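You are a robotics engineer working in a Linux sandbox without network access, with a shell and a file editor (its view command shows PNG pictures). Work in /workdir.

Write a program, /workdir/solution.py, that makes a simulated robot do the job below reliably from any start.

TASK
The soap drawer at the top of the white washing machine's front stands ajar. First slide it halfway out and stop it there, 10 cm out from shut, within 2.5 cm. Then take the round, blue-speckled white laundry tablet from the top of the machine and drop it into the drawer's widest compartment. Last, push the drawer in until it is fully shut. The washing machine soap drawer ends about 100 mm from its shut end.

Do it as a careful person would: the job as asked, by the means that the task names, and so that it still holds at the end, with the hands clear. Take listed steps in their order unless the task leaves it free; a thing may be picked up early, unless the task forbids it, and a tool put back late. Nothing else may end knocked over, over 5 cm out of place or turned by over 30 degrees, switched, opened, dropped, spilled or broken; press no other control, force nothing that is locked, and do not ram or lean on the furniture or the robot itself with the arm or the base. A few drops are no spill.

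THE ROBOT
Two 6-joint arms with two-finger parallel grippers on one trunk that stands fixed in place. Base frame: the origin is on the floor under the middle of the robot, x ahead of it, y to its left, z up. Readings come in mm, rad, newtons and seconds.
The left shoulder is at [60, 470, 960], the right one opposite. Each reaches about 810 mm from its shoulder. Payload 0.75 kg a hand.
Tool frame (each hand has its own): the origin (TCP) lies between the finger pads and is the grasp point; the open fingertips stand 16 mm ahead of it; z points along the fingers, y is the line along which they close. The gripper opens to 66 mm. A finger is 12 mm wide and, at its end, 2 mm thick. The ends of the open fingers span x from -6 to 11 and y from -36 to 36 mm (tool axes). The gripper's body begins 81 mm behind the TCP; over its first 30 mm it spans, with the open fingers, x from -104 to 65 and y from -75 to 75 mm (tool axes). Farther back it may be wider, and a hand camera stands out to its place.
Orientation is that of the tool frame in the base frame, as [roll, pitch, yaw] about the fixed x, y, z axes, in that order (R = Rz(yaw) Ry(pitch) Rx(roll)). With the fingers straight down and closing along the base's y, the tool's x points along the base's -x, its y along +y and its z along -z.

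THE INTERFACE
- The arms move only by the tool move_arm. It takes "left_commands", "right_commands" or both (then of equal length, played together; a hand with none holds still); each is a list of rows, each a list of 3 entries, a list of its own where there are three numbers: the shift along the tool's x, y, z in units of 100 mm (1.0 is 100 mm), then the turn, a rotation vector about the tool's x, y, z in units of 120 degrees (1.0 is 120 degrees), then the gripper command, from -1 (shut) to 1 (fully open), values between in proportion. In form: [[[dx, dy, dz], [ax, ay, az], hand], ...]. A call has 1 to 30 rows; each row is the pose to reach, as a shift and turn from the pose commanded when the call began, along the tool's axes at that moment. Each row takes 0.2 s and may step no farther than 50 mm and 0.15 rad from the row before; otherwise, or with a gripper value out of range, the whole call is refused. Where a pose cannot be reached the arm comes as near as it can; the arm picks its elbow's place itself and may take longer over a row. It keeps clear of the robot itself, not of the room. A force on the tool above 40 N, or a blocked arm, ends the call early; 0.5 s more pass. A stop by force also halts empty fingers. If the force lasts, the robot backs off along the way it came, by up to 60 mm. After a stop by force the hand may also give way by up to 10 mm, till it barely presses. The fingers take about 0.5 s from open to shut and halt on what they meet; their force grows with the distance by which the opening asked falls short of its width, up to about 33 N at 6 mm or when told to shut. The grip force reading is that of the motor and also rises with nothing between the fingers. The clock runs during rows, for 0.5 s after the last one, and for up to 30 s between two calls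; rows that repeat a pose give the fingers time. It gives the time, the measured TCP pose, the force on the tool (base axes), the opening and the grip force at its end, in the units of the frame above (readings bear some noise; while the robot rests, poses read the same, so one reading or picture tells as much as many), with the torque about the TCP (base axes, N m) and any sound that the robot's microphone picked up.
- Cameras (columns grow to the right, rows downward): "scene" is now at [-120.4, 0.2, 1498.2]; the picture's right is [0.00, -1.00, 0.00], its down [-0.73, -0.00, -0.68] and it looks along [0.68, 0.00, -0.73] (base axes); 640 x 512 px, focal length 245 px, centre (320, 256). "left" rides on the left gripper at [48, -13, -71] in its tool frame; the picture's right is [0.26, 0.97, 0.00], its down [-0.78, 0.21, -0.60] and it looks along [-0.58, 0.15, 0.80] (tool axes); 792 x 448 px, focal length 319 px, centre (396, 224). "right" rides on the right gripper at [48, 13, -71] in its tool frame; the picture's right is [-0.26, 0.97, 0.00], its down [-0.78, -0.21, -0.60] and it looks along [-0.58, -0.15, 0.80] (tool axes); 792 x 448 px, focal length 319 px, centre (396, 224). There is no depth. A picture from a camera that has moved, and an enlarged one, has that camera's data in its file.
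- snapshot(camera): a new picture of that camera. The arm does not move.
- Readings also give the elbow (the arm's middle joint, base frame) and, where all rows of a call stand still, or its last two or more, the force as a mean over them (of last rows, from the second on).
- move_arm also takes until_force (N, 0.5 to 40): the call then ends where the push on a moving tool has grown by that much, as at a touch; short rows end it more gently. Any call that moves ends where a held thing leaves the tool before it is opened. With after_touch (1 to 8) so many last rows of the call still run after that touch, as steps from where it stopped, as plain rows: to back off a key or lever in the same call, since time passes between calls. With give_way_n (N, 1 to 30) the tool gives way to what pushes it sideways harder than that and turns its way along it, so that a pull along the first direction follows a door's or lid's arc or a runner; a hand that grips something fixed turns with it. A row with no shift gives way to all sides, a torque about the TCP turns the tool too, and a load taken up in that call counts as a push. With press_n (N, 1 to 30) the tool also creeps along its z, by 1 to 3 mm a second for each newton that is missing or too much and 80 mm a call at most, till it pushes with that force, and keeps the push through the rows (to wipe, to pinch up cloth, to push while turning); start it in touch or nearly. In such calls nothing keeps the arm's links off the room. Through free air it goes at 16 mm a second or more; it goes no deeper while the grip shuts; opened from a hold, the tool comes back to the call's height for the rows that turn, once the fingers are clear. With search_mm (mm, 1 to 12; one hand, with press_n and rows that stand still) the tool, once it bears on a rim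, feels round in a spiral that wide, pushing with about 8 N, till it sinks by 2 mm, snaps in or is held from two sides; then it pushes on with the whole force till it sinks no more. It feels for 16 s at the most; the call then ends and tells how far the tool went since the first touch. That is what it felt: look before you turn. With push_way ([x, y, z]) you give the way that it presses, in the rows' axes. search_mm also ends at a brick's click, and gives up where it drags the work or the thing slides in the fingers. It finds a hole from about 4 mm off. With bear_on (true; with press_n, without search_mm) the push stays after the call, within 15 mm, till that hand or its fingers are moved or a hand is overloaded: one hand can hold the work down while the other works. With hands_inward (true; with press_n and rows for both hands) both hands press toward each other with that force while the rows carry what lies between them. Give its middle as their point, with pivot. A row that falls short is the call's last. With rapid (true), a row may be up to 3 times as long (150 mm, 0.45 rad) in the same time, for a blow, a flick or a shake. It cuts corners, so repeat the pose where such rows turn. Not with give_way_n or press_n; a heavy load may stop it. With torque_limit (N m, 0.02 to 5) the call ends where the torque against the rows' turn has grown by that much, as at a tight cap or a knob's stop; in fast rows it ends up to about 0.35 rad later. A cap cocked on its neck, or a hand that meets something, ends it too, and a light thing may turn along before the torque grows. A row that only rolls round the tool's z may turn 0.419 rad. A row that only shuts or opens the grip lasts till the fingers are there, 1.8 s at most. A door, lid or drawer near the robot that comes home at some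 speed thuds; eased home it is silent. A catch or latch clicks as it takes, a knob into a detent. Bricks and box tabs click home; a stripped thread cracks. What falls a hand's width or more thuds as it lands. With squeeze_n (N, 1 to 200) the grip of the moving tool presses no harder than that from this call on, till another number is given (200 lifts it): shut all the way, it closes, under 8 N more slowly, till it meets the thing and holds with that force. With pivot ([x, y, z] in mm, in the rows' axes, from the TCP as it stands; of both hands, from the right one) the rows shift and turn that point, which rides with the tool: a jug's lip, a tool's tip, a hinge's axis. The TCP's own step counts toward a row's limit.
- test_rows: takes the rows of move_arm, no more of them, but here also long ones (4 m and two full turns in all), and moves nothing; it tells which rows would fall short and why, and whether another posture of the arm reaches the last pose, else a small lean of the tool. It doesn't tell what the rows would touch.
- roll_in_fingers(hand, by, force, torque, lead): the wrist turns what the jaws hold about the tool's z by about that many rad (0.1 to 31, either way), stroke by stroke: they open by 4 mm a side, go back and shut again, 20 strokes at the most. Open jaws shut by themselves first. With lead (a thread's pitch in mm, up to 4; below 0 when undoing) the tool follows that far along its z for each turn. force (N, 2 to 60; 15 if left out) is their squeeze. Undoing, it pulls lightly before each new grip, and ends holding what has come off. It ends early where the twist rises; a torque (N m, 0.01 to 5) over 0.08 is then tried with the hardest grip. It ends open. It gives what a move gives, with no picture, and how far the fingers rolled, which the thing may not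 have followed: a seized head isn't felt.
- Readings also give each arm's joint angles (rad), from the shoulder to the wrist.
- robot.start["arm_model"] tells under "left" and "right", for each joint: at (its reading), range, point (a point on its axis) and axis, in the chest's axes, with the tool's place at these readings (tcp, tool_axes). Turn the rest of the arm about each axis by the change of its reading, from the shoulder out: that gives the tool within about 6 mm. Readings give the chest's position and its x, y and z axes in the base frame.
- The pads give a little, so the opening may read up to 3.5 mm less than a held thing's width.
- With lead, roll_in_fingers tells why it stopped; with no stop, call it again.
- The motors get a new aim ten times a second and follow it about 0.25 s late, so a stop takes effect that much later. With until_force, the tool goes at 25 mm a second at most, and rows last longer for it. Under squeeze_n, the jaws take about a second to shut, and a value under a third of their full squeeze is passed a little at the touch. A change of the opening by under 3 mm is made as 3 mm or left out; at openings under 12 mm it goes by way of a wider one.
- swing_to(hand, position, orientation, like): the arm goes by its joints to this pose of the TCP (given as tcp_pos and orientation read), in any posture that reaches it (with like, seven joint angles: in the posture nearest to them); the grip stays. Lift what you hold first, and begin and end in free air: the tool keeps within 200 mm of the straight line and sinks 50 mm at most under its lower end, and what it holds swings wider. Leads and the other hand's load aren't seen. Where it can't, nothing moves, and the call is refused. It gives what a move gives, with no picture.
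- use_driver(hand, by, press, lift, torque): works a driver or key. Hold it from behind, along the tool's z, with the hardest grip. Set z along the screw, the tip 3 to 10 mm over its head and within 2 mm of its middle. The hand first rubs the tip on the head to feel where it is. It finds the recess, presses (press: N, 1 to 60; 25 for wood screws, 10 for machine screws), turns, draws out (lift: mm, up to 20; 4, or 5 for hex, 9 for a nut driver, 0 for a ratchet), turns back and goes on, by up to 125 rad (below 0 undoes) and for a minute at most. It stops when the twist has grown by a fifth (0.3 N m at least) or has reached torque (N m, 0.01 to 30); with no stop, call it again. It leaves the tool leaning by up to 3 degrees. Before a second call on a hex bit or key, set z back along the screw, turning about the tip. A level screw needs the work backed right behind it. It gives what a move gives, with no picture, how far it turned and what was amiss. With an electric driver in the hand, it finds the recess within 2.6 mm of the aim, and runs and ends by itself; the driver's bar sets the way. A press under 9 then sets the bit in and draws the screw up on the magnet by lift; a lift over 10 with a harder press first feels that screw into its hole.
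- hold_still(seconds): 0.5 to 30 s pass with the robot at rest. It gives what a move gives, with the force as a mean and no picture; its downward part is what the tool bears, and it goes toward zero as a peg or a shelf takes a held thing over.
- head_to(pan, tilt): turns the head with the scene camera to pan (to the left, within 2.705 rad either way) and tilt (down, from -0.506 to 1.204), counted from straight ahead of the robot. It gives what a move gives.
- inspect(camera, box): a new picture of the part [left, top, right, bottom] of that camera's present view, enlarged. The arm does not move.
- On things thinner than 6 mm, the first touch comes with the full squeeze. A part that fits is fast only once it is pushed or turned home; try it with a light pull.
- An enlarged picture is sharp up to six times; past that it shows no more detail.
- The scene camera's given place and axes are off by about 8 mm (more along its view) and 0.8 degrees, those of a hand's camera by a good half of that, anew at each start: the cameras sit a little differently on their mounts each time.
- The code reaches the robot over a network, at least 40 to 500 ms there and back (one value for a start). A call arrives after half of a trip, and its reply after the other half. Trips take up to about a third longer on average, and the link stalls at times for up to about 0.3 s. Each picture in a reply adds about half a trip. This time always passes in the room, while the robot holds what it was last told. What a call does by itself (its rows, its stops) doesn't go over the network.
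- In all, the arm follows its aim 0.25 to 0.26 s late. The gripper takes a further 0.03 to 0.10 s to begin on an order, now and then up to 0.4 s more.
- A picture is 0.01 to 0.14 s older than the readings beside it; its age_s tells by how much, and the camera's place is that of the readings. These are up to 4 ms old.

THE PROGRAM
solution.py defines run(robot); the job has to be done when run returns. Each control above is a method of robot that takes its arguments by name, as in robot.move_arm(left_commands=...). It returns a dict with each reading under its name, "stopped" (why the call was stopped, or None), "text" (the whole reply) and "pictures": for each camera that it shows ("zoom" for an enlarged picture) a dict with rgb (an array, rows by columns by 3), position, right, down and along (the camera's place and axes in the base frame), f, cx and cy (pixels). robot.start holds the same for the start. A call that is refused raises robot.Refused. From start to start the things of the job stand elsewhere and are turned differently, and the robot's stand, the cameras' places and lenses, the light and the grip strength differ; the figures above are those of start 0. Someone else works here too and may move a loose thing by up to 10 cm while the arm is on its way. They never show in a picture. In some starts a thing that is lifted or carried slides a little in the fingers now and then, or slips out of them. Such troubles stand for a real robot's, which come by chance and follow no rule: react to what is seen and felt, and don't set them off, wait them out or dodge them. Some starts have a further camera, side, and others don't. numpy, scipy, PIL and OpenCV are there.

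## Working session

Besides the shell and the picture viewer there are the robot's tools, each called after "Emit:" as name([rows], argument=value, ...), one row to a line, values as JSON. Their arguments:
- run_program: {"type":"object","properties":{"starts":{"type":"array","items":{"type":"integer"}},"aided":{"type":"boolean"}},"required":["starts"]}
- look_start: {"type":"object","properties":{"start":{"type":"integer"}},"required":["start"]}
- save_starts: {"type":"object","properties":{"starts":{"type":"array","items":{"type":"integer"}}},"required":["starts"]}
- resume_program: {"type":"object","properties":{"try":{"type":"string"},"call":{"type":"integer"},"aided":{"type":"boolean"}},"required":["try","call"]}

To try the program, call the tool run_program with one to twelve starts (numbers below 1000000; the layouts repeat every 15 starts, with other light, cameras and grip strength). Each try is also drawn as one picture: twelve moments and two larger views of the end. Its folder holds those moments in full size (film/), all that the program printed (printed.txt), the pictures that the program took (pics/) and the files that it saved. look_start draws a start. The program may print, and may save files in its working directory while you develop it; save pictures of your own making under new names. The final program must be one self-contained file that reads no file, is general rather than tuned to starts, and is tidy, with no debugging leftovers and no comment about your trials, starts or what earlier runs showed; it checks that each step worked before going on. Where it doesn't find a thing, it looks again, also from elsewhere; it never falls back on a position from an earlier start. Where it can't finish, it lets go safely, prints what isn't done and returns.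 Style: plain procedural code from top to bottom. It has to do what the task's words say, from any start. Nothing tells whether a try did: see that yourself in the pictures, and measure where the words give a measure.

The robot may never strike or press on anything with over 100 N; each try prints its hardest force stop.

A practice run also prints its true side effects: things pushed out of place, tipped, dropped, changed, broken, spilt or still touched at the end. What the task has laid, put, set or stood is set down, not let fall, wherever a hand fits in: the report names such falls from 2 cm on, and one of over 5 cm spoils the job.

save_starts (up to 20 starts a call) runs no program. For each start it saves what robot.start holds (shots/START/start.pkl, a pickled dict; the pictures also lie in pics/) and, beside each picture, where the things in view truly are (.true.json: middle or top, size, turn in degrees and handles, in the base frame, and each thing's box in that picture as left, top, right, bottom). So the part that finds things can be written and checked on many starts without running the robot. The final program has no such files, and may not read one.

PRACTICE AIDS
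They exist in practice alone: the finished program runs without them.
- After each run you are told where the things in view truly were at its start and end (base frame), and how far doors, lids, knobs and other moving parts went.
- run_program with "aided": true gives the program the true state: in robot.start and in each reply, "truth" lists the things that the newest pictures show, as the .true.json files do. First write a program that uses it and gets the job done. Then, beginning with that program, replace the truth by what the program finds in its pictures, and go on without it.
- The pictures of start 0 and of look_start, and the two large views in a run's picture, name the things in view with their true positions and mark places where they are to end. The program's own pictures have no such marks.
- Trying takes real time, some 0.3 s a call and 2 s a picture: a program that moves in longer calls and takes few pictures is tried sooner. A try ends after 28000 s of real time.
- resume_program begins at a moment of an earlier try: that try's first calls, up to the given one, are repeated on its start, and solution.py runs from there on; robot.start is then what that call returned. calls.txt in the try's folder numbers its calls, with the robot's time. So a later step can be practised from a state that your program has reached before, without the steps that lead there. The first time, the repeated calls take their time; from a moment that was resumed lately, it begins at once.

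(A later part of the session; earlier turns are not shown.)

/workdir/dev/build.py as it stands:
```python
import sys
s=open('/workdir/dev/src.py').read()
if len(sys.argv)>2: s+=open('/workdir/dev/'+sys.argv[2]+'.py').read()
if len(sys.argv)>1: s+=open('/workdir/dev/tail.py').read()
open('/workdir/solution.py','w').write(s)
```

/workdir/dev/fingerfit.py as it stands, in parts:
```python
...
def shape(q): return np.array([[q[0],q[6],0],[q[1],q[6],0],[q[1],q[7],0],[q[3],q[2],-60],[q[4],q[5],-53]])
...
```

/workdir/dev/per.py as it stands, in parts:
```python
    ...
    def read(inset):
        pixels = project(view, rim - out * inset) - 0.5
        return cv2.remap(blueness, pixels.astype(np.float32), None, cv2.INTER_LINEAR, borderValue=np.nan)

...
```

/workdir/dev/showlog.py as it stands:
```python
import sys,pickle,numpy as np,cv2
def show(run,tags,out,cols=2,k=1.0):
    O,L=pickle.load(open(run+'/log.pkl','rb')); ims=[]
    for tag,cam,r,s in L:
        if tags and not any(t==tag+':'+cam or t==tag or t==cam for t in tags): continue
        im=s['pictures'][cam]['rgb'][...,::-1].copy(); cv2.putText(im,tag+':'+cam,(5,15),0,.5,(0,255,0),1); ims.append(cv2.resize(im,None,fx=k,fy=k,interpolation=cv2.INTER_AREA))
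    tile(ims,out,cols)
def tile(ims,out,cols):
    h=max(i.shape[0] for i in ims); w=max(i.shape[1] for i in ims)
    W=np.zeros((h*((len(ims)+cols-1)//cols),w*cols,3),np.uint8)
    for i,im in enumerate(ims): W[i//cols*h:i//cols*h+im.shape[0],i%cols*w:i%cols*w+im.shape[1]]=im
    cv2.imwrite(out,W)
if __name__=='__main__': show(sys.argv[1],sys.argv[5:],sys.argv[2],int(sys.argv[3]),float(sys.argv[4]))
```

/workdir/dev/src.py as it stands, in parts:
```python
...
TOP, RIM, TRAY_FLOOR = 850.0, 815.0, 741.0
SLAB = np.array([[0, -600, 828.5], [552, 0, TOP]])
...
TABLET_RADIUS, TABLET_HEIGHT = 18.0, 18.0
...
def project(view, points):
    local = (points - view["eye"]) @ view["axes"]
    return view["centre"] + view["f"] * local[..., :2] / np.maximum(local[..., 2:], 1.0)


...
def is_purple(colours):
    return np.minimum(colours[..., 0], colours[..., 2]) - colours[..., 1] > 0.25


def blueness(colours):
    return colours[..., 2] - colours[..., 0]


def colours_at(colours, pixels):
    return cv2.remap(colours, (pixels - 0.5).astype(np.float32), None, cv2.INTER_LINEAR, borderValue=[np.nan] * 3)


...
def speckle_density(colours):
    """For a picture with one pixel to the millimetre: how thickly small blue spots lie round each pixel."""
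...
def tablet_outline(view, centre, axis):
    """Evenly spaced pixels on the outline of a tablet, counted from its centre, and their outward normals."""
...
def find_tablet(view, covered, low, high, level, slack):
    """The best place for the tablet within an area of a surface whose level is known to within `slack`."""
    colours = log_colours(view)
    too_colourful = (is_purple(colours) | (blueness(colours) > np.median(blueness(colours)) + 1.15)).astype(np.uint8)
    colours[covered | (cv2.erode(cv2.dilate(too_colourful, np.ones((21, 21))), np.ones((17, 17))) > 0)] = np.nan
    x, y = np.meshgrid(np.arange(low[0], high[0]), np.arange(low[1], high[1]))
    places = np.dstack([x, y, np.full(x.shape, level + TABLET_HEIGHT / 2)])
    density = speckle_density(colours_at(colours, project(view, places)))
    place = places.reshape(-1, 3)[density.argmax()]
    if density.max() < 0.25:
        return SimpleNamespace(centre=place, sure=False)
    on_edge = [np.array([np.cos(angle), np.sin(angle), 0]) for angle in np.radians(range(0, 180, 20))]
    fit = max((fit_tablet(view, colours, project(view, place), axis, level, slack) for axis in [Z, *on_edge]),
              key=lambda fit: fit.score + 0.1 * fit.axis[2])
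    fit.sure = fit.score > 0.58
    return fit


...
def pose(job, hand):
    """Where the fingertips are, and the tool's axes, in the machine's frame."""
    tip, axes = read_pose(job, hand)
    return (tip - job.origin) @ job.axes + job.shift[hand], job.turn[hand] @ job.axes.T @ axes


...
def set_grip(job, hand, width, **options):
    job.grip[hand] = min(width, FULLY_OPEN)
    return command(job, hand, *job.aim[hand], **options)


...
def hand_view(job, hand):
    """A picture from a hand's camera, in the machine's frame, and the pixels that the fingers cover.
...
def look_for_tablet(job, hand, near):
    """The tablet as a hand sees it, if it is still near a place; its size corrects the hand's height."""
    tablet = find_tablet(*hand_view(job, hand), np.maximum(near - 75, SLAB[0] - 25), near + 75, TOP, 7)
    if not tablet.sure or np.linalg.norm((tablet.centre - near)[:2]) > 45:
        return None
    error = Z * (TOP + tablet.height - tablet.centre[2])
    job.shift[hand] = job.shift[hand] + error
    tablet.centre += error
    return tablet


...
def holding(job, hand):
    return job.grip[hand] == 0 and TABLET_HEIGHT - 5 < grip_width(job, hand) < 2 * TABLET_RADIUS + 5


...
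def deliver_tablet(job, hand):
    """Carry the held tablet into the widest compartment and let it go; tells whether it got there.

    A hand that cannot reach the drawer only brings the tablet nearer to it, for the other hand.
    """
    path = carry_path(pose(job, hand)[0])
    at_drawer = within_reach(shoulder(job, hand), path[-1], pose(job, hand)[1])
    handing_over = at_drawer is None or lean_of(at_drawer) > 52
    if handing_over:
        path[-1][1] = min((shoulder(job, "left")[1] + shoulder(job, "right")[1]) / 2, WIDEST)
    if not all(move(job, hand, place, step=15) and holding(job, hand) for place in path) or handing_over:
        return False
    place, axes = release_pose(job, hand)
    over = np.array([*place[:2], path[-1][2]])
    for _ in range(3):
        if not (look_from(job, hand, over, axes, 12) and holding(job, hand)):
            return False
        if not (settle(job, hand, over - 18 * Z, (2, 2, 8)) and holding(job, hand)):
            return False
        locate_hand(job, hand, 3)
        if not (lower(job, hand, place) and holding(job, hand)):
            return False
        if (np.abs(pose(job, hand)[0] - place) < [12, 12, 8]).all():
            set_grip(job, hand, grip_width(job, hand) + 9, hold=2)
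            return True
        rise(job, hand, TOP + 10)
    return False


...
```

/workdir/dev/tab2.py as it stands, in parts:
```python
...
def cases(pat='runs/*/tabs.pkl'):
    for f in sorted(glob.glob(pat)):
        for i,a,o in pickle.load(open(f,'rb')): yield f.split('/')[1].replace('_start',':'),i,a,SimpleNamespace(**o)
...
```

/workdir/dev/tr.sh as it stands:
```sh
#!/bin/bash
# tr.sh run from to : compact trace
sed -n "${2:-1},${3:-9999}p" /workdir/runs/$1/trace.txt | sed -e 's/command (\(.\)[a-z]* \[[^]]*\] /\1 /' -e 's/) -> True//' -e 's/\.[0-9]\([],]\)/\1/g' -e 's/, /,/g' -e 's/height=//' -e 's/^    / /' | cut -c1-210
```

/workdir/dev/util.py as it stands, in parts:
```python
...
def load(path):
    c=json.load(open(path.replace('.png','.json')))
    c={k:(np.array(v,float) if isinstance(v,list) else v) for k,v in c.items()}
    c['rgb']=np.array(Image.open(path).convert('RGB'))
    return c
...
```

```bash
cd /workdir && python - <<'E'
p='dev/src.py'; s=open(p).read()
old=s[s.index('    too_colourful = (is_purple'):s.index('    on_edge = [')]
new='''    too_colourful = (is_purple(colours) | (blueness(colours) > np.median(blueness(colours)) + 1.15)).astype(np.uint8)
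    too_colourful = cv2.erode(cv2.dilate(too_colourful, np.ones((21, 21))), np.ones((17, 17))) > 0
    colours[covered | too_colourful] = np.nan
    x, y = np.meshgrid(np.arange(low[0], high[0]), np.arange(low[1], high[1]))
    places = np.dstack([x, y, np.full(x.shape, level + TABLET_HEIGHT / 2)])
    surface = colours_at(colours, project(view, places))
    density = speckle_density(surface)
    place = places.reshape(-1, 3)[density.argmax()]
    if density.max() < 0.25:
        return SimpleNamespace(centre=place, sure=False)
    colours[too_colourful] = np.nanmedian(surface, (0, 1))
'''
s=s.replace(old,new); open(p,'w').write(s)
E
cat > dev/tab11.py <<'E'
from tab2 import *
import inspect
code=inspect.getsource(find_tablet).replace('< 0.25','< 0.1').replace('    fit.sure','    fit.d=density.max()\n    fit.sure').replace('centre=place, sure','centre=place, d=density.max(), score=0, sure')
exec(code)
R=[]
C=[c for c in cases('runs/01[2-5]*/tabs.pkl') if c[3].sure and not (c[2][5]==1 and c[2][3][0]>500) and not (c[0]=='012:27' and c[1]>70) and not(c[0]=='015:6' and c[1]>100)]
for k,(name,i,a,o) in enumerate(C):
    if k%2!=int(sys.argv[1]): continue
    if a[5]==7 and a[0]['eye'][2]<905: continue
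    a=list(a); pos=find_tablet(*a)
    cov=np.zeros(a[0]['rgb'].shape[:2],np.uint8)
    cv2.fillConvexPoly(cov,(tablet_outline(a[0],pos.centre,pos.axis)[0]*1.35+project(a[0],pos.centre)).astype(np.int32),1)
    a[1]=(cov>0)|a[1]; neg=find_tablet(*a)
    R.append((name,i,a[4],a[5],pos.d,pos.score,neg.d,neg.score,np.linalg.norm(pos.centre-o.centre)))
pickle.dump(R,open(f'/tmp/n{sys.argv[1]}.pkl','wb'))
E
(python dev/tab11.py 0 & python dev/tab11.py 1; wait) 2>&1 | tail -3; python - <<'E'
import pickle,numpy as np
R=pickle.load(open('/tmp/n0.pkl','rb'))+pickle.load(open('/tmp/n1.pkl','rb'))
for key in ((850,1),(850,7),(741,4)):
    S=[r for r in R if (r[2],r[3])==key]; print(key,len(S))
    print(' pos low d',[(r[0],r[1],round(float(r[4]),2),round(float(r[5]),2)) for r in sorted(S,key=lambda r:r[4])[:6]])
    print(' pos low score',[(r[0],r[1],round(float(r[4]),2),round(float(r[5]),2)) for r in sorted(S,key=lambda r:r[5])[:6]])
    print(' neg hi d',[(r[0],r[1],round(float(r[6]),2),round(float(r[7]),2)) for r in sorted(S,key=lambda r:-r[6])[:6]])
    print(' neg hi score',[(r[0],r[1],round(float(r[6]),2),round(float(r[7]),2)) for r in sorted(S,key=lambda r:-r[7])[:6]])
    print(' moved',[(r[0],r[1],round(float(r[8]),1)) for r in sorted(S,key=lambda r:-r[8])[:6]])
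E
```

```text
(850, 1) 53
 pos low d [('015:6', 96, 0.45, 0.8), ('015:6', 9, 0.45, 0.8), ('014:35', 29, 0.46, 0.83), ('015:6', 55, 0.46, 0.79), ('012:17', 28, 0.46, 0.85), ('012:22', 30, 0.47, 0.85)]
 pos low score [('015:9', 9, 0.47, 0.72), ('014:38', 28, 0.51, 0.77), ('015:6', 55, 0.46, 0.79), ('015:9', 56, 0.49, 0.8), ('015:6', 9, 0.45, 0.8), ('014:31', 28, 0.52, 0.8)]
 neg hi d [('014:28', 29, 0.0, 0.0), ('012:6', 29, 0.0, 0.0), ('014:37', 28, 0.0, 0.0), ('014:36', 29, 0.0, 0.0), ('012:17', 28, 0.0, 0.0), ('015:4', 9, 0.0, 0.0)]
 neg hi score [('012:15', 29, 0.0, 0.0), ('012:17', 28, 0.0, 0.0), ('012:25', 29, 0.0, 0.0), ('012:27', 28, 0.0, 0.0), ('012:5', 30, 0.0, 0.0), ('012:5', 42, 0.0, 0.0)]
 moved [('014:38', 28, 3.8), ('013:18', 28, 2.0), ('012:22', 30, 1.9), ('012:15', 29, 1.9), ('015:6', 9, 1.8), ('014:33', 29, 1.7)]
(850, 7) 138
 pos low d [('015:5', 12, 0.26, 0.76), ('015:14', 12, 0.26, 0.68), ('015:9', 12, 0.27, 0.7), ('015:4', 24, 0.29, 0.93), ('015:4', 12, 0.29, 0.88), ('015:6', 58, 0.29, 0.81)]
 pos low score [('015:14', 12, 0.26, 0.68), ('015:4', 31, 0.36, 0.7), ('015:9', 12, 0.27, 0.7), ('012:27', 31, 0.5, 0.71), ('013:14', 32, 0.48, 0.72), ('014:38', 31, 0.43, 0.73)]
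 neg hi d [('012:27', 31, 0.46, 0.97), ('012:27', 34, 0.34, 0.51), ('014:28', 32, 0.26, 0.58), ('015:4', 31, 0.23, 0.37), ('013:27', 35, 0.16, 0.52), ('014:28', 35, 0.15, 0.44)]
 neg hi score [('012:27', 31, 0.46, 0.97), ('014:28', 32, 0.26, 0.58), ('014:38', 75, 0.15, 0.57), ('013:27', 35, 0.16, 0.52), ('012:27', 34, 0.34, 0.51), ('014:36', 32, 0.15, 0.47)]
 moved [('012:27', 31, 78.2), ('015:4', 31, 16.5), ('015:5', 15, 5.4), ('015:6', 67, 3.7), ('012:26', 48, 2.1), ('015:4', 24, 1.7)]
(741, 4) 33
 pos low d [('014:32', 64, 0.26, 0.67), ('012:5', 84, 0.3, 0.8), ('012:17', 66, 0.31, 0.71), ('015:5', 92, 0.32, 0.69), ('012:22', 69, 0.35, 0.84), ('013:20', 69, 0.37, 0.8)]
 pos low score [('014:32', 64, 0.26, 0.67), ('015:14', 76, 0.39, 0.68), ('015:5', 92, 0.32, 0.69), ('012:17', 66, 0.31, 0.71), ('013:14', 65, 0.39, 0.72), ('015:4', 93, 0.4, 0.74)]
 neg hi d [('013:16', 68, 0.14, 0.34), ('014:32', 64, 0.11, 0.38), ('015:1', 91, 0.09, 0.0), ('013:19', 69, 0.09, 0.0), ('014:31', 64, 0.08, 0.0), ('014:37', 64, 0.08, 0.0)]
 neg hi score [('014:32', 64, 0.11, 0.38), ('013:16', 68, 0.14, 0.34), ('012:17', 66, 0.01, 0.0), ('012:25', 64, 0.0, 0.0), ('012:5', 84, 0.0, 0.0), ('013:10', 78, 0.01, 0.0)]
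 moved [('013:16', 68, 6.2), ('014:36', 67, 5.0), ('012:29', 66, 1.5), ('015:4', 93, 1.5), ('014:38', 106, 1.1), ('012:25', 64, 1.0)]
```

```bash
cd /workdir && python - <<'E'
p='dev/src.py'; s=open(p).read()
s=s.replace("    if density.max() < 0.25:","    if density.max() < 0.18:")
s=s.replace('''    tablet = find_tablet(*hand_view(job, hand), np.maximum(near - 75, SLAB[0] - 25), near + 75, TOP, 7)
''','''    low, high = np.clip([near - 70, near + 70], SLAB[0] - 20, SLAB[1] + 20)
    tablet = find_tablet(*hand_view(job, hand), low, high, TOP, 7)
''')
open(p,'w').write(s)
E
cat > dev/tab12.py <<'E'
from tab2 import *
ims=[]
for name,i,a,o in cases('runs/01[345]*/tabs.pkl'):
    if (name,i) in (('014:28',32),('013:27',35),('014:32',64),('015:14',12)):
        a=list(a); cov=np.zeros(a[0]['rgb'].shape[:2],np.uint8)
        cv2.fillConvexPoly(cov,(tablet_outline(a[0],o.centre,o.axis)[0]*1.35+project(a[0],o.centre)).astype(np.int32),1)
        a[1]=(cov>0)|a[1]; neg=find_tablet(*a); print(name,i,o.centre.round(),neg.centre.round(),a[2],a[3])
        im=a[0]['rgb'][...,::-1].copy(); cv2.circle(im,project(a[0],neg.centre).astype(int).tolist(),20,(0,0,255),2); ims.append(cv2.resize(im,(640,362)))
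cv2.imwrite('/tmp/a.png',np.vstack([np.hstack(ims[k:k+2]) for k in range(0,len(ims),2)]))
E
python dev/tab12.py
```

```text
013:27 35 [  25. -206.  858.] [ -21. -228.  859.] [ -25.         -282.86910209  803.5       ] [  96.70546801 -132.86910209  936.92757345]
014:28 32 [ 77. -27. 863.] [ 66.  22. 878.] [  5.02763488 -94.53289752 803.5       ] [155.02763488  55.46710248 937.03538143]
014:32 64 [-50. -53. 743.] [ -42. -110.  750.] [ -86.48245956 -112.5       ] [ 75 -27]
015:14 12 [ 109. -278.  868.] [  25. -338.  859.] [  25.2939296  -337.83489337  803.5       ] [ 175.2939296  -187.83489337  937.12680524]
```

View /tmp/a.png

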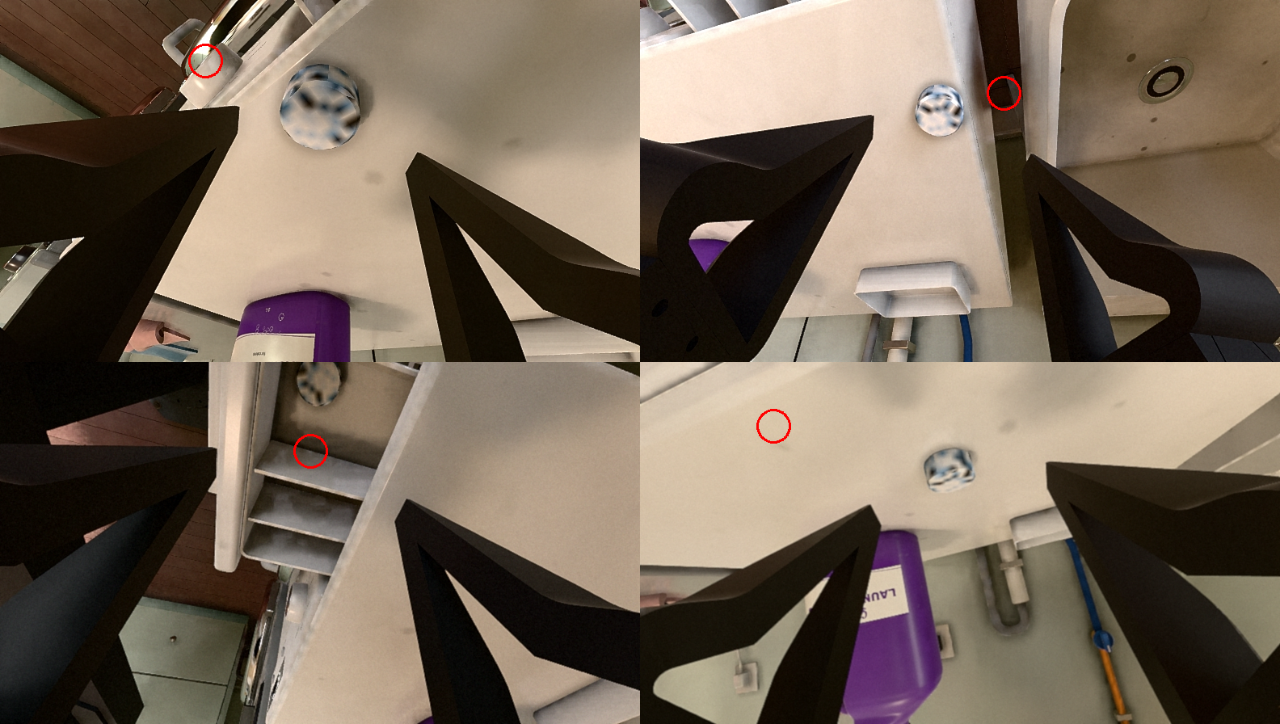

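```bash
cd /workdir && python dev/build.py debug test_place
```

```text
(no output)
```

Emit:
run_program(starts=[1,4,6,19,20,29])

```text
start 1: the program ran to its end; ended at 186 s after 114 calls; force stops 0; side effects: none; picture: runs/016_start1/film.png
truly, at the start (base frame, mm): washing machine soap drawer middle [477.0, 36.0, 770.0], slid to 40.0 (shut 0.0, open 200.0); laundry tablet middle [540.0, -248.0, 859.0], turned 79.0 degrees; washing machine soap drawer inside top [500.0, 80.0, 741.0], turned -90.0 degrees; washing machine program dial middle [426.0, -145.0, 776.0], turned to 0.0 degrees (shut 0.0, open 315.0); washing machine power button middle [434.0, -300.0, 760.0], slid to -0.0 (shut 0.0, open 2.0)
truly, at the end (base frame, mm): washing machine soap drawer middle [517.0, 36.0, 770.0], slid to 0.0 (shut 0.0, open 200.0); laundry tablet middle [497.0, 89.0, 750.0], turned 6.0 degrees; washing machine start button middle [434.0, -405.0, 760.0], slid to -0.0 (shut 0.0, open 2.0); tumble dryer water tank middle [488.0, -602.0, 768.0], slid to 0.0 (shut 0.0, open 200.0); tumble dryer program dial middle [406.0, -785.0, 776.0], turned to 0.0 degrees (shut 0.0, open 315.0)
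truly, parts that move: washing machine soap drawer slides from 0 (shut) to 200 (open) mm: 40 at the start, 0 to 99.4 on the way, 0 at the end; washing machine program dial turns from 0 (shut) to 315 (open) degrees: 0 at the start, 0 to 0 on the way, 0 at the end; washing machine power button slides from 0 (shut) to 2 (open) mm: -0 at the start, -0 to -0 on the way, -0 at the end; tumble dryer water tank slides from 0 (shut) to 200 (open) mm: 0 at the start, 0 to 0 on the way, 0 at the end; tumble dryer program dial turns from 0 (shut) to 315 (open) degrees: 0 at the start, 0 to 0 on the way, 0 at the end; washing machine start button slides from 0 (shut) to 2 (open) mm: -0 at the start, -0 to -0 on the way, -0 at the end; washing machine door turns from 0 (shut) to 130 (open) degrees: 0 at the start, 0 to 0 on the way, 0 at the end
harness target [ 165. -468.  859.] right 56
set down at [ 164. -472.  856.]
Done.

start 4: the program ran to its end; ended at 210 s after 141 calls; force stops 0; side effects: none; picture: runs/016_start4/film.png
truly, at the start (base frame, mm): washing machine soap drawer middle [477.0, 36.0, 770.0], slid to 40.0 (shut 0.0, open 200.0); laundry tablet middle [560.0, -288.0, 859.0], turned -94.0 degrees; washing machine soap drawer inside top [500.0, 80.0, 741.0], turned -90.0 degrees; washing machine program dial middle [426.0, -145.0, 776.0], turned to 0.0 degrees (shut 0.0, open 315.0); washing machine power button middle [434.0, -300.0, 760.0], slid to -0.0 (shut 0.0, open 2.0); lid middle [690.0, -290.0, 1116.0], turned -90.0 degrees; laundry detergent middle [690.0, -290.0, 991.0], turned -90.0 degrees; washing machine start button middle [434.0, -405.0, 760.0], slid to -0.0 (shut 0.0, open 2.0)
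truly, at the end (base frame, mm): washing machine soap drawer middle [517.0, 36.0, 770.0], slid to 0.0 (shut 0.0, open 200.0); laundry tablet middle [486.0, 98.0, 750.0], turned -141.0 degrees; tumble dryer water tank middle [488.0, -602.0, 768.0], slid to 0.0 (shut 0.0, open 200.0); washing machine power button middle [434.0, -300.0, 760.0], slid to -0.0 (shut 0.0, open 2.0); tumble dryer program dial middle [406.0, -785.0, 776.0], turned to 0.0 degrees (shut 0.0, open 315.0)
truly, parts that move: washing machine soap drawer slides from 0 (shut) to 200 (open) mm: 40 at the start, 0 to 99.6 on the way, 0 at the end; washing machine program dial turns from 0 (shut) to 315 (open) degrees: 0 at the start, 0 to 0 on the way, 0 at the end; washing machine power button slides from 0 (shut) to 2 (open) mm: -0 at the start, -0 to -0 on the way, -0 at the end; washing machine start button slides from 0 (shut) to 2 (open) mm: -0 at the start, -0 to -0 on the way, -0 at the end; tumble dryer water tank slides from 0 (shut) to 200 (open) mm: 0 at the start, 0 to 0 on the way, 0 at the end; tumble dryer program dial turns from 0 (shut) to 315 (open) degrees: 0 at the start, 0 to 0 on the way, 0 at the end; washing machine door turns from 0 (shut) to 130 (open) degrees: 0 at the start, 0 to 0 on the way, 0 at the end
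harness target [ 194. -427.  859.] right 56
set down at [ 193. -425.  857.]
Done.

start 6: the program ran to its end; ended at 214 s after 142 calls; force stops 0; side effects: none; picture: runs/016_start6/film.png
truly, at the start (base frame, mm): washing machine soap drawer middle [527.0, 36.0, 770.0], slid to 40.0 (shut 0.0, open 200.0); laundry tablet middle [578.0, -195.0, 859.0], turned -115.0 degrees; washing machine soap drawer inside top [550.0, 80.0, 741.0], turned -90.0 degrees; washing machine program dial middle [476.0, -145.0, 776.0], turned to 0.0 degrees (shut 0.0, open 315.0); washing machine power button middle [484.0, -300.0, 760.0], slid to -0.0 (shut 0.0, open 2.0); laundry detergent middle [740.0, -290.0, 991.0], turned -90.0 degrees; lid middle [740.0, -290.0, 1116.0], turned -90.0 degrees
truly, at the end (base frame, mm): washing machine soap drawer middle [567.0, 36.0, 770.0], slid to 0.0 (shut 0.0, open 200.0); laundry tablet middle [535.0, 51.0, 759.0], turned 179.0 degrees; washing machine start button middle [484.0, -405.0, 760.0], slid to -0.0 (shut 0.0, open 2.0); tumble dryer water tank middle [538.0, -602.0, 768.0], slid to 0.0 (shut 0.0, open 200.0); tumble dryer program dial middle [456.0, -785.0, 776.0], turned to 0.0 degrees (shut 0.0, open 315.0)
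truly, parts that move: washing machine soap drawer slides from 0 (shut) to 200 (open) mm: 40 at the start, 0 to 101.2 on the way, 0 at the end; washing machine program dial turns from 0 (shut) to 315 (open) degrees: 0 at the start, 0 to 0 on the way, 0 at the end; washing machine power button slides from 0 (shut) to 2 (open) mm: -0 at the start, -0 to -0 on the way, -0 at the end; tumble dryer water tank slides from 0 (shut) to 200 (open) mm: 0 at the start, 0 to 0 on the way, 0 at the end; tumble dryer program dial turns from 0 (shut) to 315 (open) degrees: 0 at the start, 0 to 0 on the way, 0 at the end; washing machine start button slides from 0 (shut) to 2 (open) mm: -0 at the start, -0 to -0 on the way, -0 at the end; washing machine door turns from 0 (shut) to 130 (open) degrees: 0 at the start, 0 to 0 on the way, 0 at the end; washing machine drum turns from 0 (shut) to 120 (open) degrees: -0 at the start, -0 to -0 on the way, -0 at the end
harness target [ 166. -329.  859.] right 56
set down at [ 163. -327.  853.]
Done.

start 19: the program ran to its end; ended at 172 s after 113 calls; force stops 0; side effects: none; picture: runs/016_start19/film.png
truly, at the start (base frame, mm): washing machine soap drawer middle [477.0, 36.0, 770.0], slid to 40.0 (shut 0.0, open 200.0); laundry tablet middle [560.0, -288.0, 859.0], turned -94.0 degrees; washing machine soap drawer inside top [500.0, 80.0, 741.0], turned -90.0 degrees; washing machine program dial middle [426.0, -145.0, 776.0], turned to 0.0 degrees (shut 0.0, open 315.0); washing machine power button middle [434.0, -300.0, 760.0], slid to -0.0 (shut 0.0, open 2.0); washing machine start button middle [434.0, -405.0, 760.0], slid to -0.0 (shut 0.0, open 2.0); lid middle [690.0, -290.0, 1116.0],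 turned -90.0 degrees; laundry detergent middle [690.0, -290.0, 991.0], turned -90.0 degrees
truly, at the end (base frame, mm): washing machine soap drawer middle [517.0, 36.0, 770.0], slid to 0.0 (shut 0.0, open 200.0); laundry tablet middle [496.0, 99.0, 750.0], turned -94.0 degrees; washing machine start button middle [434.0, -405.0, 760.0], slid to -0.0 (shut 0.0, open 2.0); tumble dryer water tank middle [488.0, -602.0, 768.0], slid to 0.0 (shut 0.0, open 200.0); washing machine power button middle [434.0, -300.0, 760.0], slid to -0.0 (shut 0.0, open 2.0); tumble dryer program dial middle [406.0, -785.0, 776.0], turned to 0.0 degrees (shut 0.0, open 315.0)
truly, parts that move: washing machine soap drawer slides from 0 (shut) to 200 (open) mm: 40 at the start, 0 to 100.5 on the way, 0 at the end; washing machine program dial turns from 0 (shut) to 315 (open) degrees: 0 at the start, 0 to 0 on the way, 0 at the end; washing machine power button slides from 0 (shut) to 2 (open) mm: -0 at the start, -0 to -0 on the way, -0 at the end; washing machine start button slides from 0 (shut) to 2 (open) mm: -0 at the start, -0 to -0 on the way, -0 at the end; tumble dryer water tank slides from 0 (shut) to 200 (open) mm: 0 at the start, 0 to 0 on the way, 0 at the end; tumble dryer program dial turns from 0 (shut) to 315 (open) degrees: 0 at the start, 0 to 0 on the way, 0 at the end; washing machine door turns from 0 (shut) to 130 (open) degrees: 0 at the start, 0 to 0 on the way, 0 at the end
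harness target [ 171. -486.  859.] right 56
set down at [ 169. -485.  856.]
Done.

start 20: the program ran to its end; ended at 206 s after 140 calls; force stops 0; side effects: none; picture: runs/016_start20/film.png
truly, at the start (base frame, mm): washing machine soap drawer middle [527.0, -14.0, 770.0], slid to 40.0 (shut 0.0, open 200.0); laundry tablet middle [593.0, -195.0, 859.0], turned -117.0 degrees; washing machine soap drawer inside top [550.0, 30.0, 741.0], turned -90.0 degrees; washing machine program dial middle [476.0, -195.0, 776.0], turned to 0.0 degrees (shut 0.0, open 315.0); washing machine power button middle [484.0, -350.0, 760.0], slid to -0.0 (shut 0.0, open 2.0); lid middle [740.0, -340.0, 1116.0], turned -90.0 degrees; laundry detergent middle [740.0, -340.0, 991.0], turned -90.0 degrees
truly, at the end (base frame, mm): washing machine soap drawer middle [567.0, -14.0, 770.0], slid to -0.0 (shut 0.0, open 200.0); laundry tablet middle [528.0, 45.0, 750.0], turned -136.0 degrees; washing machine start button middle [484.0, -455.0, 760.0], slid to -0.0 (shut 0.0, open 2.0); tumble dryer water tank middle [538.0, -652.0, 768.0], slid to 0.0 (shut 0.0, open 200.0)
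truly, parts that move: washing machine soap drawer slides from 0 (shut) to 200 (open) mm: 40 at the start, -0 to 101.2 on the way, -0 at the end; washing machine program dial turns from 0 (shut) to 315 (open) degrees: 0 at the start, 0 to 0 on the way, 0 at the end; washing machine power button slides from 0 (shut) to 2 (open) mm: -0 at the start, -0 to -0 on the way, -0 at the end; tumble dryer water tank slides from 0 (shut) to 200 (open) mm: 0 at the start, 0 to 0 on the way, 0 at the end; washing machine start button slides from 0 (shut) to 2 (open) mm: -0 at the start, -0 to -0 on the way, -0 at the end; washing machine door turns from 0 (shut) to 130 (open) degrees: 0 at the start, 0 to 0 on the way, 0 at the end
harness target [ 163. -329.  859.] right 56
set down at [ 160. -327.  854.]
Done.

start 29: the program ran to its end; ended at 186 s after 114 calls; force stops 0; side effects: none; picture: runs/016_start29/film.png
truly, at the start (base frame, mm): washing machine soap drawer middle [527.0, 36.0, 770.0], slid to 40.0 (shut 0.0, open 200.0); laundry tablet middle [592.0, -113.0, 859.0], turned -28.0 degrees; washing machine soap drawer inside top [550.0, 80.0, 741.0], turned -90.0 degrees; washing machine program dial middle [476.0, -145.0, 776.0], turned to 0.0 degrees (shut 0.0, open 315.0); washing machine power button middle [484.0, -300.0, 760.0], slid to -0.0 (shut 0.0, open 2.0)
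truly, at the end (base frame, mm): washing machine soap drawer middle [567.0, 36.0, 770.0], slid to 0.0 (shut 0.0, open 200.0); laundry tablet middle [562.0, 68.0, 750.0], turned -61.0 degrees; washing machine start button middle [484.0, -405.0, 760.0], slid to -0.0 (shut 0.0, open 2.0); tumble dryer water tank middle [538.0, -602.0, 768.0], slid to 0.0 (shut 0.0, open 200.0); tumble dryer program dial middle [456.0, -785.0, 776.0], turned to 0.0 degrees (shut 0.0, open 315.0)
truly, parts that move: washing machine soap drawer slides from 0 (shut) to 200 (open) mm: 40 at the start, 0 to 101.5 on the way, 0 at the end; washing machine program dial turns from 0 (shut) to 315 (open) degrees: 0 at the start, 0 to 0 on the way, 0 at the end; washing machine power button slides from 0 (shut) to 2 (open) mm: -0 at the start, -0 to -0 on the way, -0 at the end; washing machine start button slides from 0 (shut) to 2 (open) mm: -0 at the start, -0 to -0 on the way, -0 at the end; tumble dryer water tank slides from 0 (shut) to 200 (open) mm: 0 at the start, 0 to 0 on the way, 0 at the end; tumble dryer program dial turns from 0 (shut) to 315 (open) degrees: 0 at the start, 0 to 0 on the way, 0 at the end; washing machine door turns from 0 (shut) to 130 (open) degrees: 0 at the start, 0 to 0 on the way, 0 at the end
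harness target [ 168. -335.  859.] right 56
set down at [ 165. -334.  854.]
Done.
```

```bash
cd /workdir && for s in 4 6 20 29; do echo == $s; dev/tr.sh 016_start$s | sed -n '/pull_drawer/,$p' | grep -E 'look_for|pick_|plan_grasp|survey|deliver|release|left the|tablet_in' | cut -c1-140 | head -18; done
```

```text
== 4
[55] survey_top () -> ({centre=[200,-436,859] 9.00 score=0.89 sure=True} (..))
[55] plan_grasp ([200,-436,859] (..)) -> (right lean46)
[58] look_for_tablet (right [200,-436,859]) -> {centre=[189,-424,859] 9.00 score=0.90 sure=True} tip=[125,-439,912] off=[-5,0,-0] w=66.1 shi
[61] look_for_tablet (right [200,-436,859]) -> {centre=[190,-424,859] 9.00 score=0.90 sure=True} tip=[159,-425,887] off=[-4,-0,-0] w=66.1 sh
[65] pick_tablet (right lean46 tip=[195,-424,858] off=[-2,0,0] w=34.6
[68] deliver_tablet (right) -> False tip=[45,-148,891] off=[0,-2,0] w=34.2
[80] survey_top () -> ({centre=[53,-157,862] 9.00 score=0.83 sure=True} (..))
[80] plan_grasp ([53,-157,862] (..)) -> (right lean28)
[83] look_for_tablet (right [53,-157,862]) -> {centre=[39,-149,859] 9.00 score=0.83 sure=True} tip=[15,-198,930] off=[-1,-2,0] w=66.1 shift=
[86] look_for_tablet (right [53,-157,862]) -> {centre=[39,-148,859] 9.00 score=0.97 sure=True} tip=[28,-159,889] off=[-1,-1,0] w=66.1 shift=
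[91] pick_tablet (right lean28 tip=[43,-146,856] off=[-0,0,1] w=34.7
[94] release_pose (right) -> ([-41,-61,808] lean24) tip=[44,-72,887] off=[-0,-2,-2] w=34.7
[109] deliver_tablet (right tip=[-42,-61,807] off=[1,2,6] w=43.7
[116] tablet_in_drawer (
== 6
[54] survey_top () -> ({centre=[157,-340,862] 9.00 score=0.81 sure=True} (..))
[54] plan_grasp ([157,-340,862] (..)) -> (right lean46)
[57] look_for_tablet (right [157,-340,862]) -> {centre=[156,-325,859] 9.00 score=0.83 sure=True} tip=[84,-352,905] off=[-5,1,1] w=66.0 shift
[60] look_for_tablet (right [157,-340,862]) -> {centre=[158,-326,859] 9.00 score=0.93 sure=True} tip=[127,-332,888] off=[-4,0,2] w=66.0 shif
[65] pick_tablet (right lean46 tip=[164,-326,855] off=[-1,2,1] w=34.8
[68] deliver_tablet (right) -> False tip=[45,-149,890] off=[0,-1,1] w=34.8
[81] survey_top () -> ({centre=[33,-163,870] 18.00 score=0.93 sure=True} (..))
[81] plan_grasp ([33,-163,870] (..)) -> (right lean31)
[84] look_for_tablet (right [33,-163,870]) -> {centre=[48,-158,859] 9.00 score=0.74 sure=True} tip=[-9,-207,938] off=[-1,-3,2] w=65.8 shift=
[87] look_for_tablet (right [33,-163,870]) -> {centre=[48,-157,859] 9.00 score=0.90 sure=True} tip=[36,-169,895] off=[-1,1,7] w=65.8 shift=[
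[92] pick_tablet (right lean31 tip=[51,-155,855] off=[1,0,4] w=34.6
[95] release_pose (right) -> ([-42,-57,808] lean30) tip=[44,-71,890] off=[-0,-1,1] w=34.6
[110] deliver_tablet (right tip=[-43,-57,805] off=[0,3,7] w=43.4
[117] tablet_in_drawer (
== 20
[54] survey_top () -> ({centre=[154,-335,862] 9.00 score=0.83 sure=True} (..))
[54] plan_grasp ([154,-335,862] (..)) -> (right lean46)
[57] look_for_tablet (right [154,-335,862]) -> {centre=[154,-330,859] 9.00 score=0.85 sure=True} tip=[80,-342,916] off=[-4,1,4] w=66.1 shift
[60] look_for_tablet (right [154,-335,862]) -> {centre=[155,-329,859] 9.00 score=0.94 sure=True} tip=[125,-334,888] off=[-4,1,2] w=66.1 shif
[64] pick_tablet (right lean46 tip=[159,-328,858] off=[-0,1,2] w=35.3
 [67] r lean46) -> False tip=[125,-262,877] off=[0,0,0] w=7.0 F=[0,0,0] stopped in row 6 (right hand): the held thing left the tool; the com
[67] deliver_tablet (right) -> False tip=[125,-262,877] off=[0,0,0] w=7.0
[73] survey_top () -> ({centre=[143,-293,862] 9.00 score=0.86 sure=True} (..))
[73] plan_grasp ([143,-293,862] (..)) -> (right lean28)
[76] look_for_tablet (right [143,-293,862]) -> {centre=[140,-291,859] 9.00 score=0.81 sure=True} tip=[91,-316,940] off=[-2,0,4] w=66.1 shift
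[79] look_for_tablet (right [143,-293,862]) -> {centre=[141,-289,859] 9.00 score=1.01 sure=True} tip=[129,-297,891] off=[0,-0,8] w=66.1 shif
[84] pick_tablet (right lean28 tip=[145,-287,855] off=[0,-0,5] w=34.4
[87] release_pose (right) -> ([-42,-63,808] lean20) tip=[45,-72,892] off=[0,-2,4] w=34.4
[102] deliver_tablet (right tip=[-43,-64,804] off=[1,0,5] w=43.4
[115] tablet_in_drawer (
== 29
[55] survey_top () -> ({centre=[139,-332,861] 9.00 score=0.92 sure=True} (..))
[55] plan_grasp ([139,-332,861] (..)) -> (right lean43)
[58] look_for_tablet (right [139,-332,861]) -> {centre=[150,-331,859] 9.00 score=0.79 sure=True} tip=[77,-363,927] off=[-2,-0,2] w=65.8 shif
[61] look_for_tablet (right [139,-332,861]) -> {centre=[153,-327,859] 9.00 score=0.94 sure=True} tip=[125,-342,886] off=[-3,2,0] w=65.8 shif
[65] pick_tablet (right lean43 tip=[158,-326,856] off=[-0,0,0] w=35.1
[68] release_pose (right) -> ([-41,-59,808] lean28) tip=[45,-71,890] off=[0,-1,1] w=34.8
[84] deliver_tablet (right tip=[-41,-60,806] off=[-0,3,6] w=43.8
[91] tablet_in_drawer (
```

View /workdir/runs/016_start4/film.png

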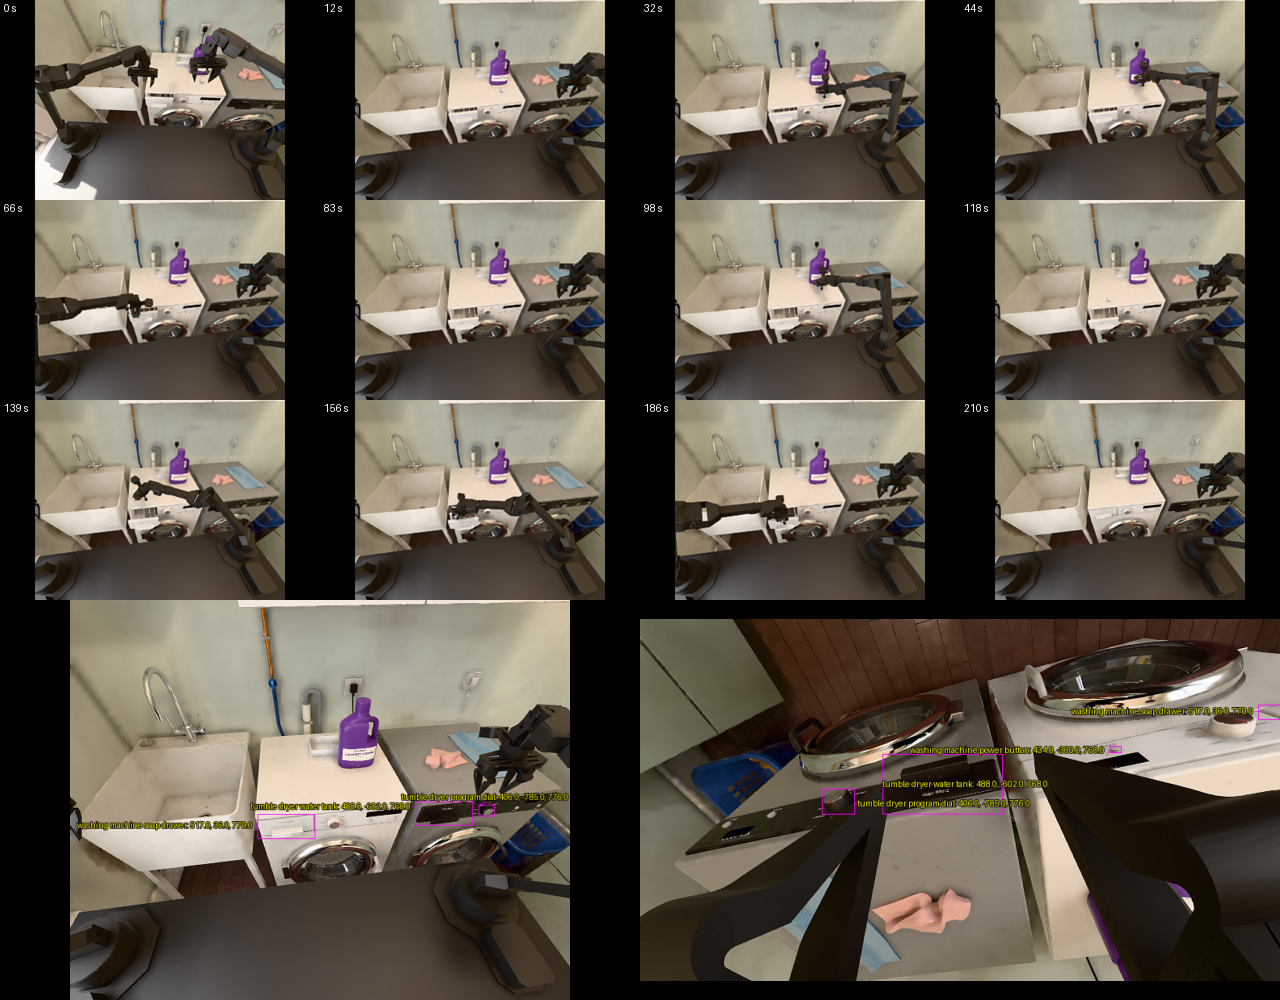

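```bash
cd /workdir && sed -i 's/    A hand that cannot reach the drawer only brings the tablet nearer to it, for the other hand./    If the drawer is out of reach with this grasp, the tablet is only brought nearer, for a new one./' dev/src.py && cat > dev/test_branches.py <<'E'
# harness: overshoot, head misses the tablet once, tablet lost over the drawer
_pull, _survey, _look_from = pull_drawer, survey_top, look_from
_once = {'pull', 'survey', 'drop'}
def pull_drawer(job, target):
    if 'pull' in _once: _once.remove('pull'); target = 140
    return _pull(job, target)
def survey_top(job):
    t, b = _survey(job)
    if 'survey' in _once: _once.remove('survey'); print('head', t.centre.round()); t = None
    return t, b
def look_from(job, hand, tip, axes, doubt):
    r = _look_from(job, hand, tip, axes, doubt)
    if holding(job, hand) and 'drop' in _once:
        _once.remove('drop'); set_grip(job, hand, 50, hold=2); set_grip(job, hand, 0, hold=3); print('dropped from', pose(job, hand)[0].round())
    return r
E
python dev/build.py debug test_branches
```

```text
(no output)
```

Emit:
run_program(starts=[4,8,13,5])

```text
start 4: the program ran to its end; ended at 197 s after 123 calls; force stops 0; side effects: none; picture: runs/017_start4/film.png
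truly, at the start (base frame, mm): washing machine soap drawer middle [477.0, 36.0, 770.0], slid to 40.0 (shut 0.0, open 200.0); laundry tablet middle [560.0, -288.0, 859.0], turned -94.0 degrees; washing machine soap drawer inside top [500.0, 80.0, 741.0], turned -90.0 degrees; washing machine program dial middle [426.0, -145.0, 776.0], turned to 0.0 degrees (shut 0.0, open 315.0); washing machine power button middle [434.0, -300.0, 760.0], slid to -0.0 (shut 0.0, open 2.0); lid middle [690.0, -290.0, 1116.0], turned -90.0 degrees; laundry detergent middle [690.0, -290.0, 991.0], turned -90.0 degrees; washing machine start button middle [434.0, -405.0, 760.0], slid to -0.0 (shut 0.0, open 2.0)
truly, at the end (base frame, mm): washing machine soap drawer middle [517.0, 36.0, 770.0], slid to 0.0 (shut 0.0, open 200.0); laundry tablet middle [491.0, 106.0, 759.0], turned -173.0 degrees; tumble dryer water tank middle [488.0, -602.0, 768.0], slid to 0.0 (shut 0.0, open 200.0); washing machine power button middle [434.0, -300.0, 760.0], slid to -0.0 (shut 0.0, open 2.0); tumble dryer program dial middle [406.0, -785.0, 776.0], turned to 0.0 degrees (shut 0.0, open 315.0)
truly, parts that move: washing machine soap drawer slides from 0 (shut) to 200 (open) mm: 40 at the start, 0 to 139.6 on the way, 0 at the end; washing machine program dial turns from 0 (shut) to 315 (open) degrees: 0 at the start, 0 to 0 on the way, 0 at the end; washing machine power button slides from 0 (shut) to 2 (open) mm: -0 at the start, -0 to -0 on the way, -0 at the end; washing machine start button slides from 0 (shut) to 2 (open) mm: -0 at the start, -0 to -0 on the way, -0 at the end; tumble dryer water tank slides from 0 (shut) to 200 (open) mm: 0 at the start, 0 to 0 on the way, 0 at the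 end; tumble dryer program dial turns from 0 (shut) to 315 (open) degrees: 0 at the start, 0 to 0 on the way, 0 at the end; washing machine door turns from 0 (shut) to 130 (open) degrees: 0 at the start, 0 to 0 on the way, 0 at the end
head [ 118. -437.  862.]
dropped from [-28. -68. 875.]
Done.

start 8: the program ran to its end; ended at 121 s after 68 calls; force stops 0; side effects: none; picture: runs/017_start8/film.png
truly, at the start (base frame, mm): washing machine soap drawer middle [427.0, -114.0, 770.0], slid to 40.0 (shut 0.0, open 200.0); laundry tablet middle [661.0, -180.0, 859.0], turned 149.0 degrees; washing machine soap drawer inside top [450.0, -70.0, 741.0], turned -90.0 degrees; washing machine program dial middle [376.0, -295.0, 776.0], turned to 0.0 degrees (shut 0.0, open 315.0); lid middle [640.0, -440.0, 1116.0], turned -90.0 degrees; laundry detergent middle [640.0, -440.0, 991.0], turned -90.0 degrees; washing machine power button middle [384.0, -450.0, 760.0], slid to -0.0 (shut 0.0, open 2.0); washing machine start button middle [384.0, -555.0, 760.0], slid to -0.0 (shut 0.0, open 2.0)
truly, at the end (base frame, mm): washing machine soap drawer middle [372.0, -114.0, 770.0], slid to 94.9 (shut 0.0, open 200.0); laundry tablet middle [661.0, -180.0, 859.0], turned 149.0 degrees; washing machine soap drawer inside top [395.0, -70.0, 741.0], turned -90.0 degrees; washing machine start button middle [384.0, -555.0, 760.0], slid to -0.0 (shut 0.0, open 2.0); washing machine power button middle [384.0, -450.0, 760.0], slid to -0.0 (shut 0.0, open 2.0); washing machine program dial middle [376.0, -295.0, 776.0], turned to 0.0 degrees (shut 0.0, open 315.0); lid middle [640.0, -440.0, 1116.0], turned -90.0 degrees; laundry detergent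 middle [640.0, -440.0, 991.0], turned -90.0 degrees; tumble dryer water tank middle [438.0, -752.0, 768.0], slid to 0.0 (shut 0.0, open 200.0)
truly, parts that move: washing machine soap drawer slides from 0 (shut) to 200 (open) mm: 40 at the start, 40 to 140.9 on the way, 94.9 at the end; washing machine program dial turns from 0 (shut) to 315 (open) degrees: 0 at the start, 0 to 0 on the way, 0 at the end; washing machine power button slides from 0 (shut) to 2 (open) mm: -0 at the start, -0 to -0 on the way, -0 at the end; washing machine start button slides from 0 (shut) to 2 (open) mm: -0 at the start, -0 to -0 on the way, -0 at the end; tumble dryer water tank slides from 0 (shut) to 200 (open) mm: 0 at the start, 0 to 0 on the way, 0 at the end; washing machine door turns from 0 (shut) to 130 (open) degrees: 0 at the start, 0 to 0 on the way, 0 at the end
head [ 271. -180.  861.]
Not done: drop the tablet into it, shut it (the tablet is nowhere to be seen).

start 13: the program ran to its end; ended at 107 s after 69 calls; force stops 0; side effects: none; picture: runs/017_start13/film.png
truly, at the start (base frame, mm): washing machine soap drawer middle [527.0, 86.0, 770.0], slid to 40.0 (shut 0.0, open 200.0); laundry tablet middle [572.0, 180.0, 859.0], turned -46.0 degrees; washing machine soap drawer inside top [550.0, 130.0, 741.0], turned -90.0 degrees; washing machine program dial middle [476.0, -95.0, 776.0], turned to 0.0 degrees (shut 0.0, open 315.0); washing machine start button middle [484.0, -355.0, 760.0], slid to -0.0 (shut 0.0, open 2.0); laundry detergent middle [740.0, -240.0, 991.0], turned -90.0 degrees; lid middle [740.0, -240.0, 1116.0], turned -90.0 degrees
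truly, at the end (base frame, mm): washing machine soap drawer middle [464.0, 86.0, 770.0], slid to 103.2 (shut 0.0, open 200.0); laundry tablet middle [572.0, 180.0, 859.0], turned -46.0 degrees; washing machine soap drawer inside top [487.0, 130.0, 741.0], turned -90.0 degrees; tumble dryer water tank middle [538.0, -551.0, 768.0], slid to 0.0 (shut 0.0, open 200.0); tumble dryer program dial middle [456.0, -735.0, 776.0], turned to 0.0 degrees (shut 0.0, open 315.0)
truly, parts that move: washing machine soap drawer slides from 0 (shut) to 200 (open) mm: 40 at the start, 40 to 141.9 on the way, 103.2 at the end; washing machine program dial turns from 0 (shut) to 315 (open) degrees: 0 at the start, 0 to 0 on the way, 0 at the end; washing machine start button slides from 0 (shut) to 2 (open) mm: -0 at the start, -0 to -0 on the way, -0 at the end; tumble dryer water tank slides from 0 (shut) to 200 (open) mm: 0 at the start, 0 to 0 on the way, 0 at the end; tumble dryer program dial turns from 0 (shut) to 315 (open) degrees: 0 at the start, 0 to 0 on the way, 0 at the end; washing machine power button slides from 0 (shut) to 2 (open) mm: -0 at the start, -0 to -0 on the way, -0 at the end; washing machine door turns from 0 (shut) to 130 (open) degrees: 0 at the start, 0 to 0 on the way, 0 at the end
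head [ 80. -20. 862.]
Not done: drop the tablet into it, shut it (the tablet is nowhere to be seen).

start 5: the program ran to its end; ended at 203 s after 121 calls; force stops 0; side effects: none; picture: runs/017_start5/film.png
truly, at the start (base frame, mm): washing machine soap drawer middle [527.0, -14.0, 770.0], slid to 40.0 (shut 0.0, open 200.0); laundry tablet middle [593.0, -195.0, 859.0], turned -117.0 degrees; washing machine soap drawer inside top [550.0, 30.0, 741.0], turned -90.0 degrees; washing machine program dial middle [476.0, -195.0, 776.0], turned to 0.0 degrees (shut 0.0, open 315.0)
truly, at the end (base frame, mm): washing machine soap drawer middle [567.0, -14.0, 770.0], slid to -0.0 (shut 0.0, open 200.0); laundry tablet middle [544.0, 44.0, 759.0], turned -174.0 degrees; washing machine start button middle [484.0, -455.0, 760.0], slid to -0.0 (shut 0.0, open 2.0); tumble dryer water tank middle [538.0, -652.0, 768.0], slid to 0.0 (shut 0.0, open 200.0)
truly, parts that move: washing machine soap drawer slides from 0 (shut) to 200 (open) mm: 40 at the start, -0 to 140.4 on the way, -0 at the end; washing machine program dial turns from 0 (shut) to 315 (open) degrees: 0 at the start, 0 to 0 on the way, 0 at the end; tumble dryer water tank slides from 0 (shut) to 200 (open) mm: 0 at the start, 0 to 0 on the way, 0 at the end; washing machine start button slides from 0 (shut) to 2 (open) mm: -0 at the start, -0 to -0 on the way, -0 at the end; washing machine power button slides from 0 (shut) to 2 (open) mm: -0 at the start, -0 to -0 on the way, -0 at the end; washing machine door turns from 0 (shut) to 130 (open) degrees: 0 at the start, 0 to 0 on the way, 0 at the end
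head [ 101. -295.  862.]
dropped from [-45. -69. 868.]
Done.
```

```bash
cd /workdir && cat > dev/tab13.py <<'E'
from tab2 import *
ims=[]
for name,i,a,o in cases(sys.argv[1]):
    if a[4]==850 and a[5]!=1 and a[3][0]>500:
        im=a[0]['rgb'][...,::-1].copy(); im[a[1]]=im[a[1]]*0.7+[0,0,50]
        cv2.circle(im,project(a[0],o.centre).astype(int).tolist(),20,(0,255,0) if o.sure else (0,0,255),2)
        cv2.putText(im,f'{name}/{i} {o.centre.round()} {getattr(o,"score",0):.2f} slack{a[5]}',(5,20),0,.6,(0,255,255),2)
        ims.append(cv2.resize(im,(640,362)))
while len(ims)%2: ims.append(ims[0]*0)
cv2.imwrite('/tmp/a.png',np.vstack([np.hstack(ims[k:k+2]) for k in range(0,len(ims),2)]))
E
python dev/tab13.py 'runs/017*/tabs.pkl'
```

```text
(no output)
```

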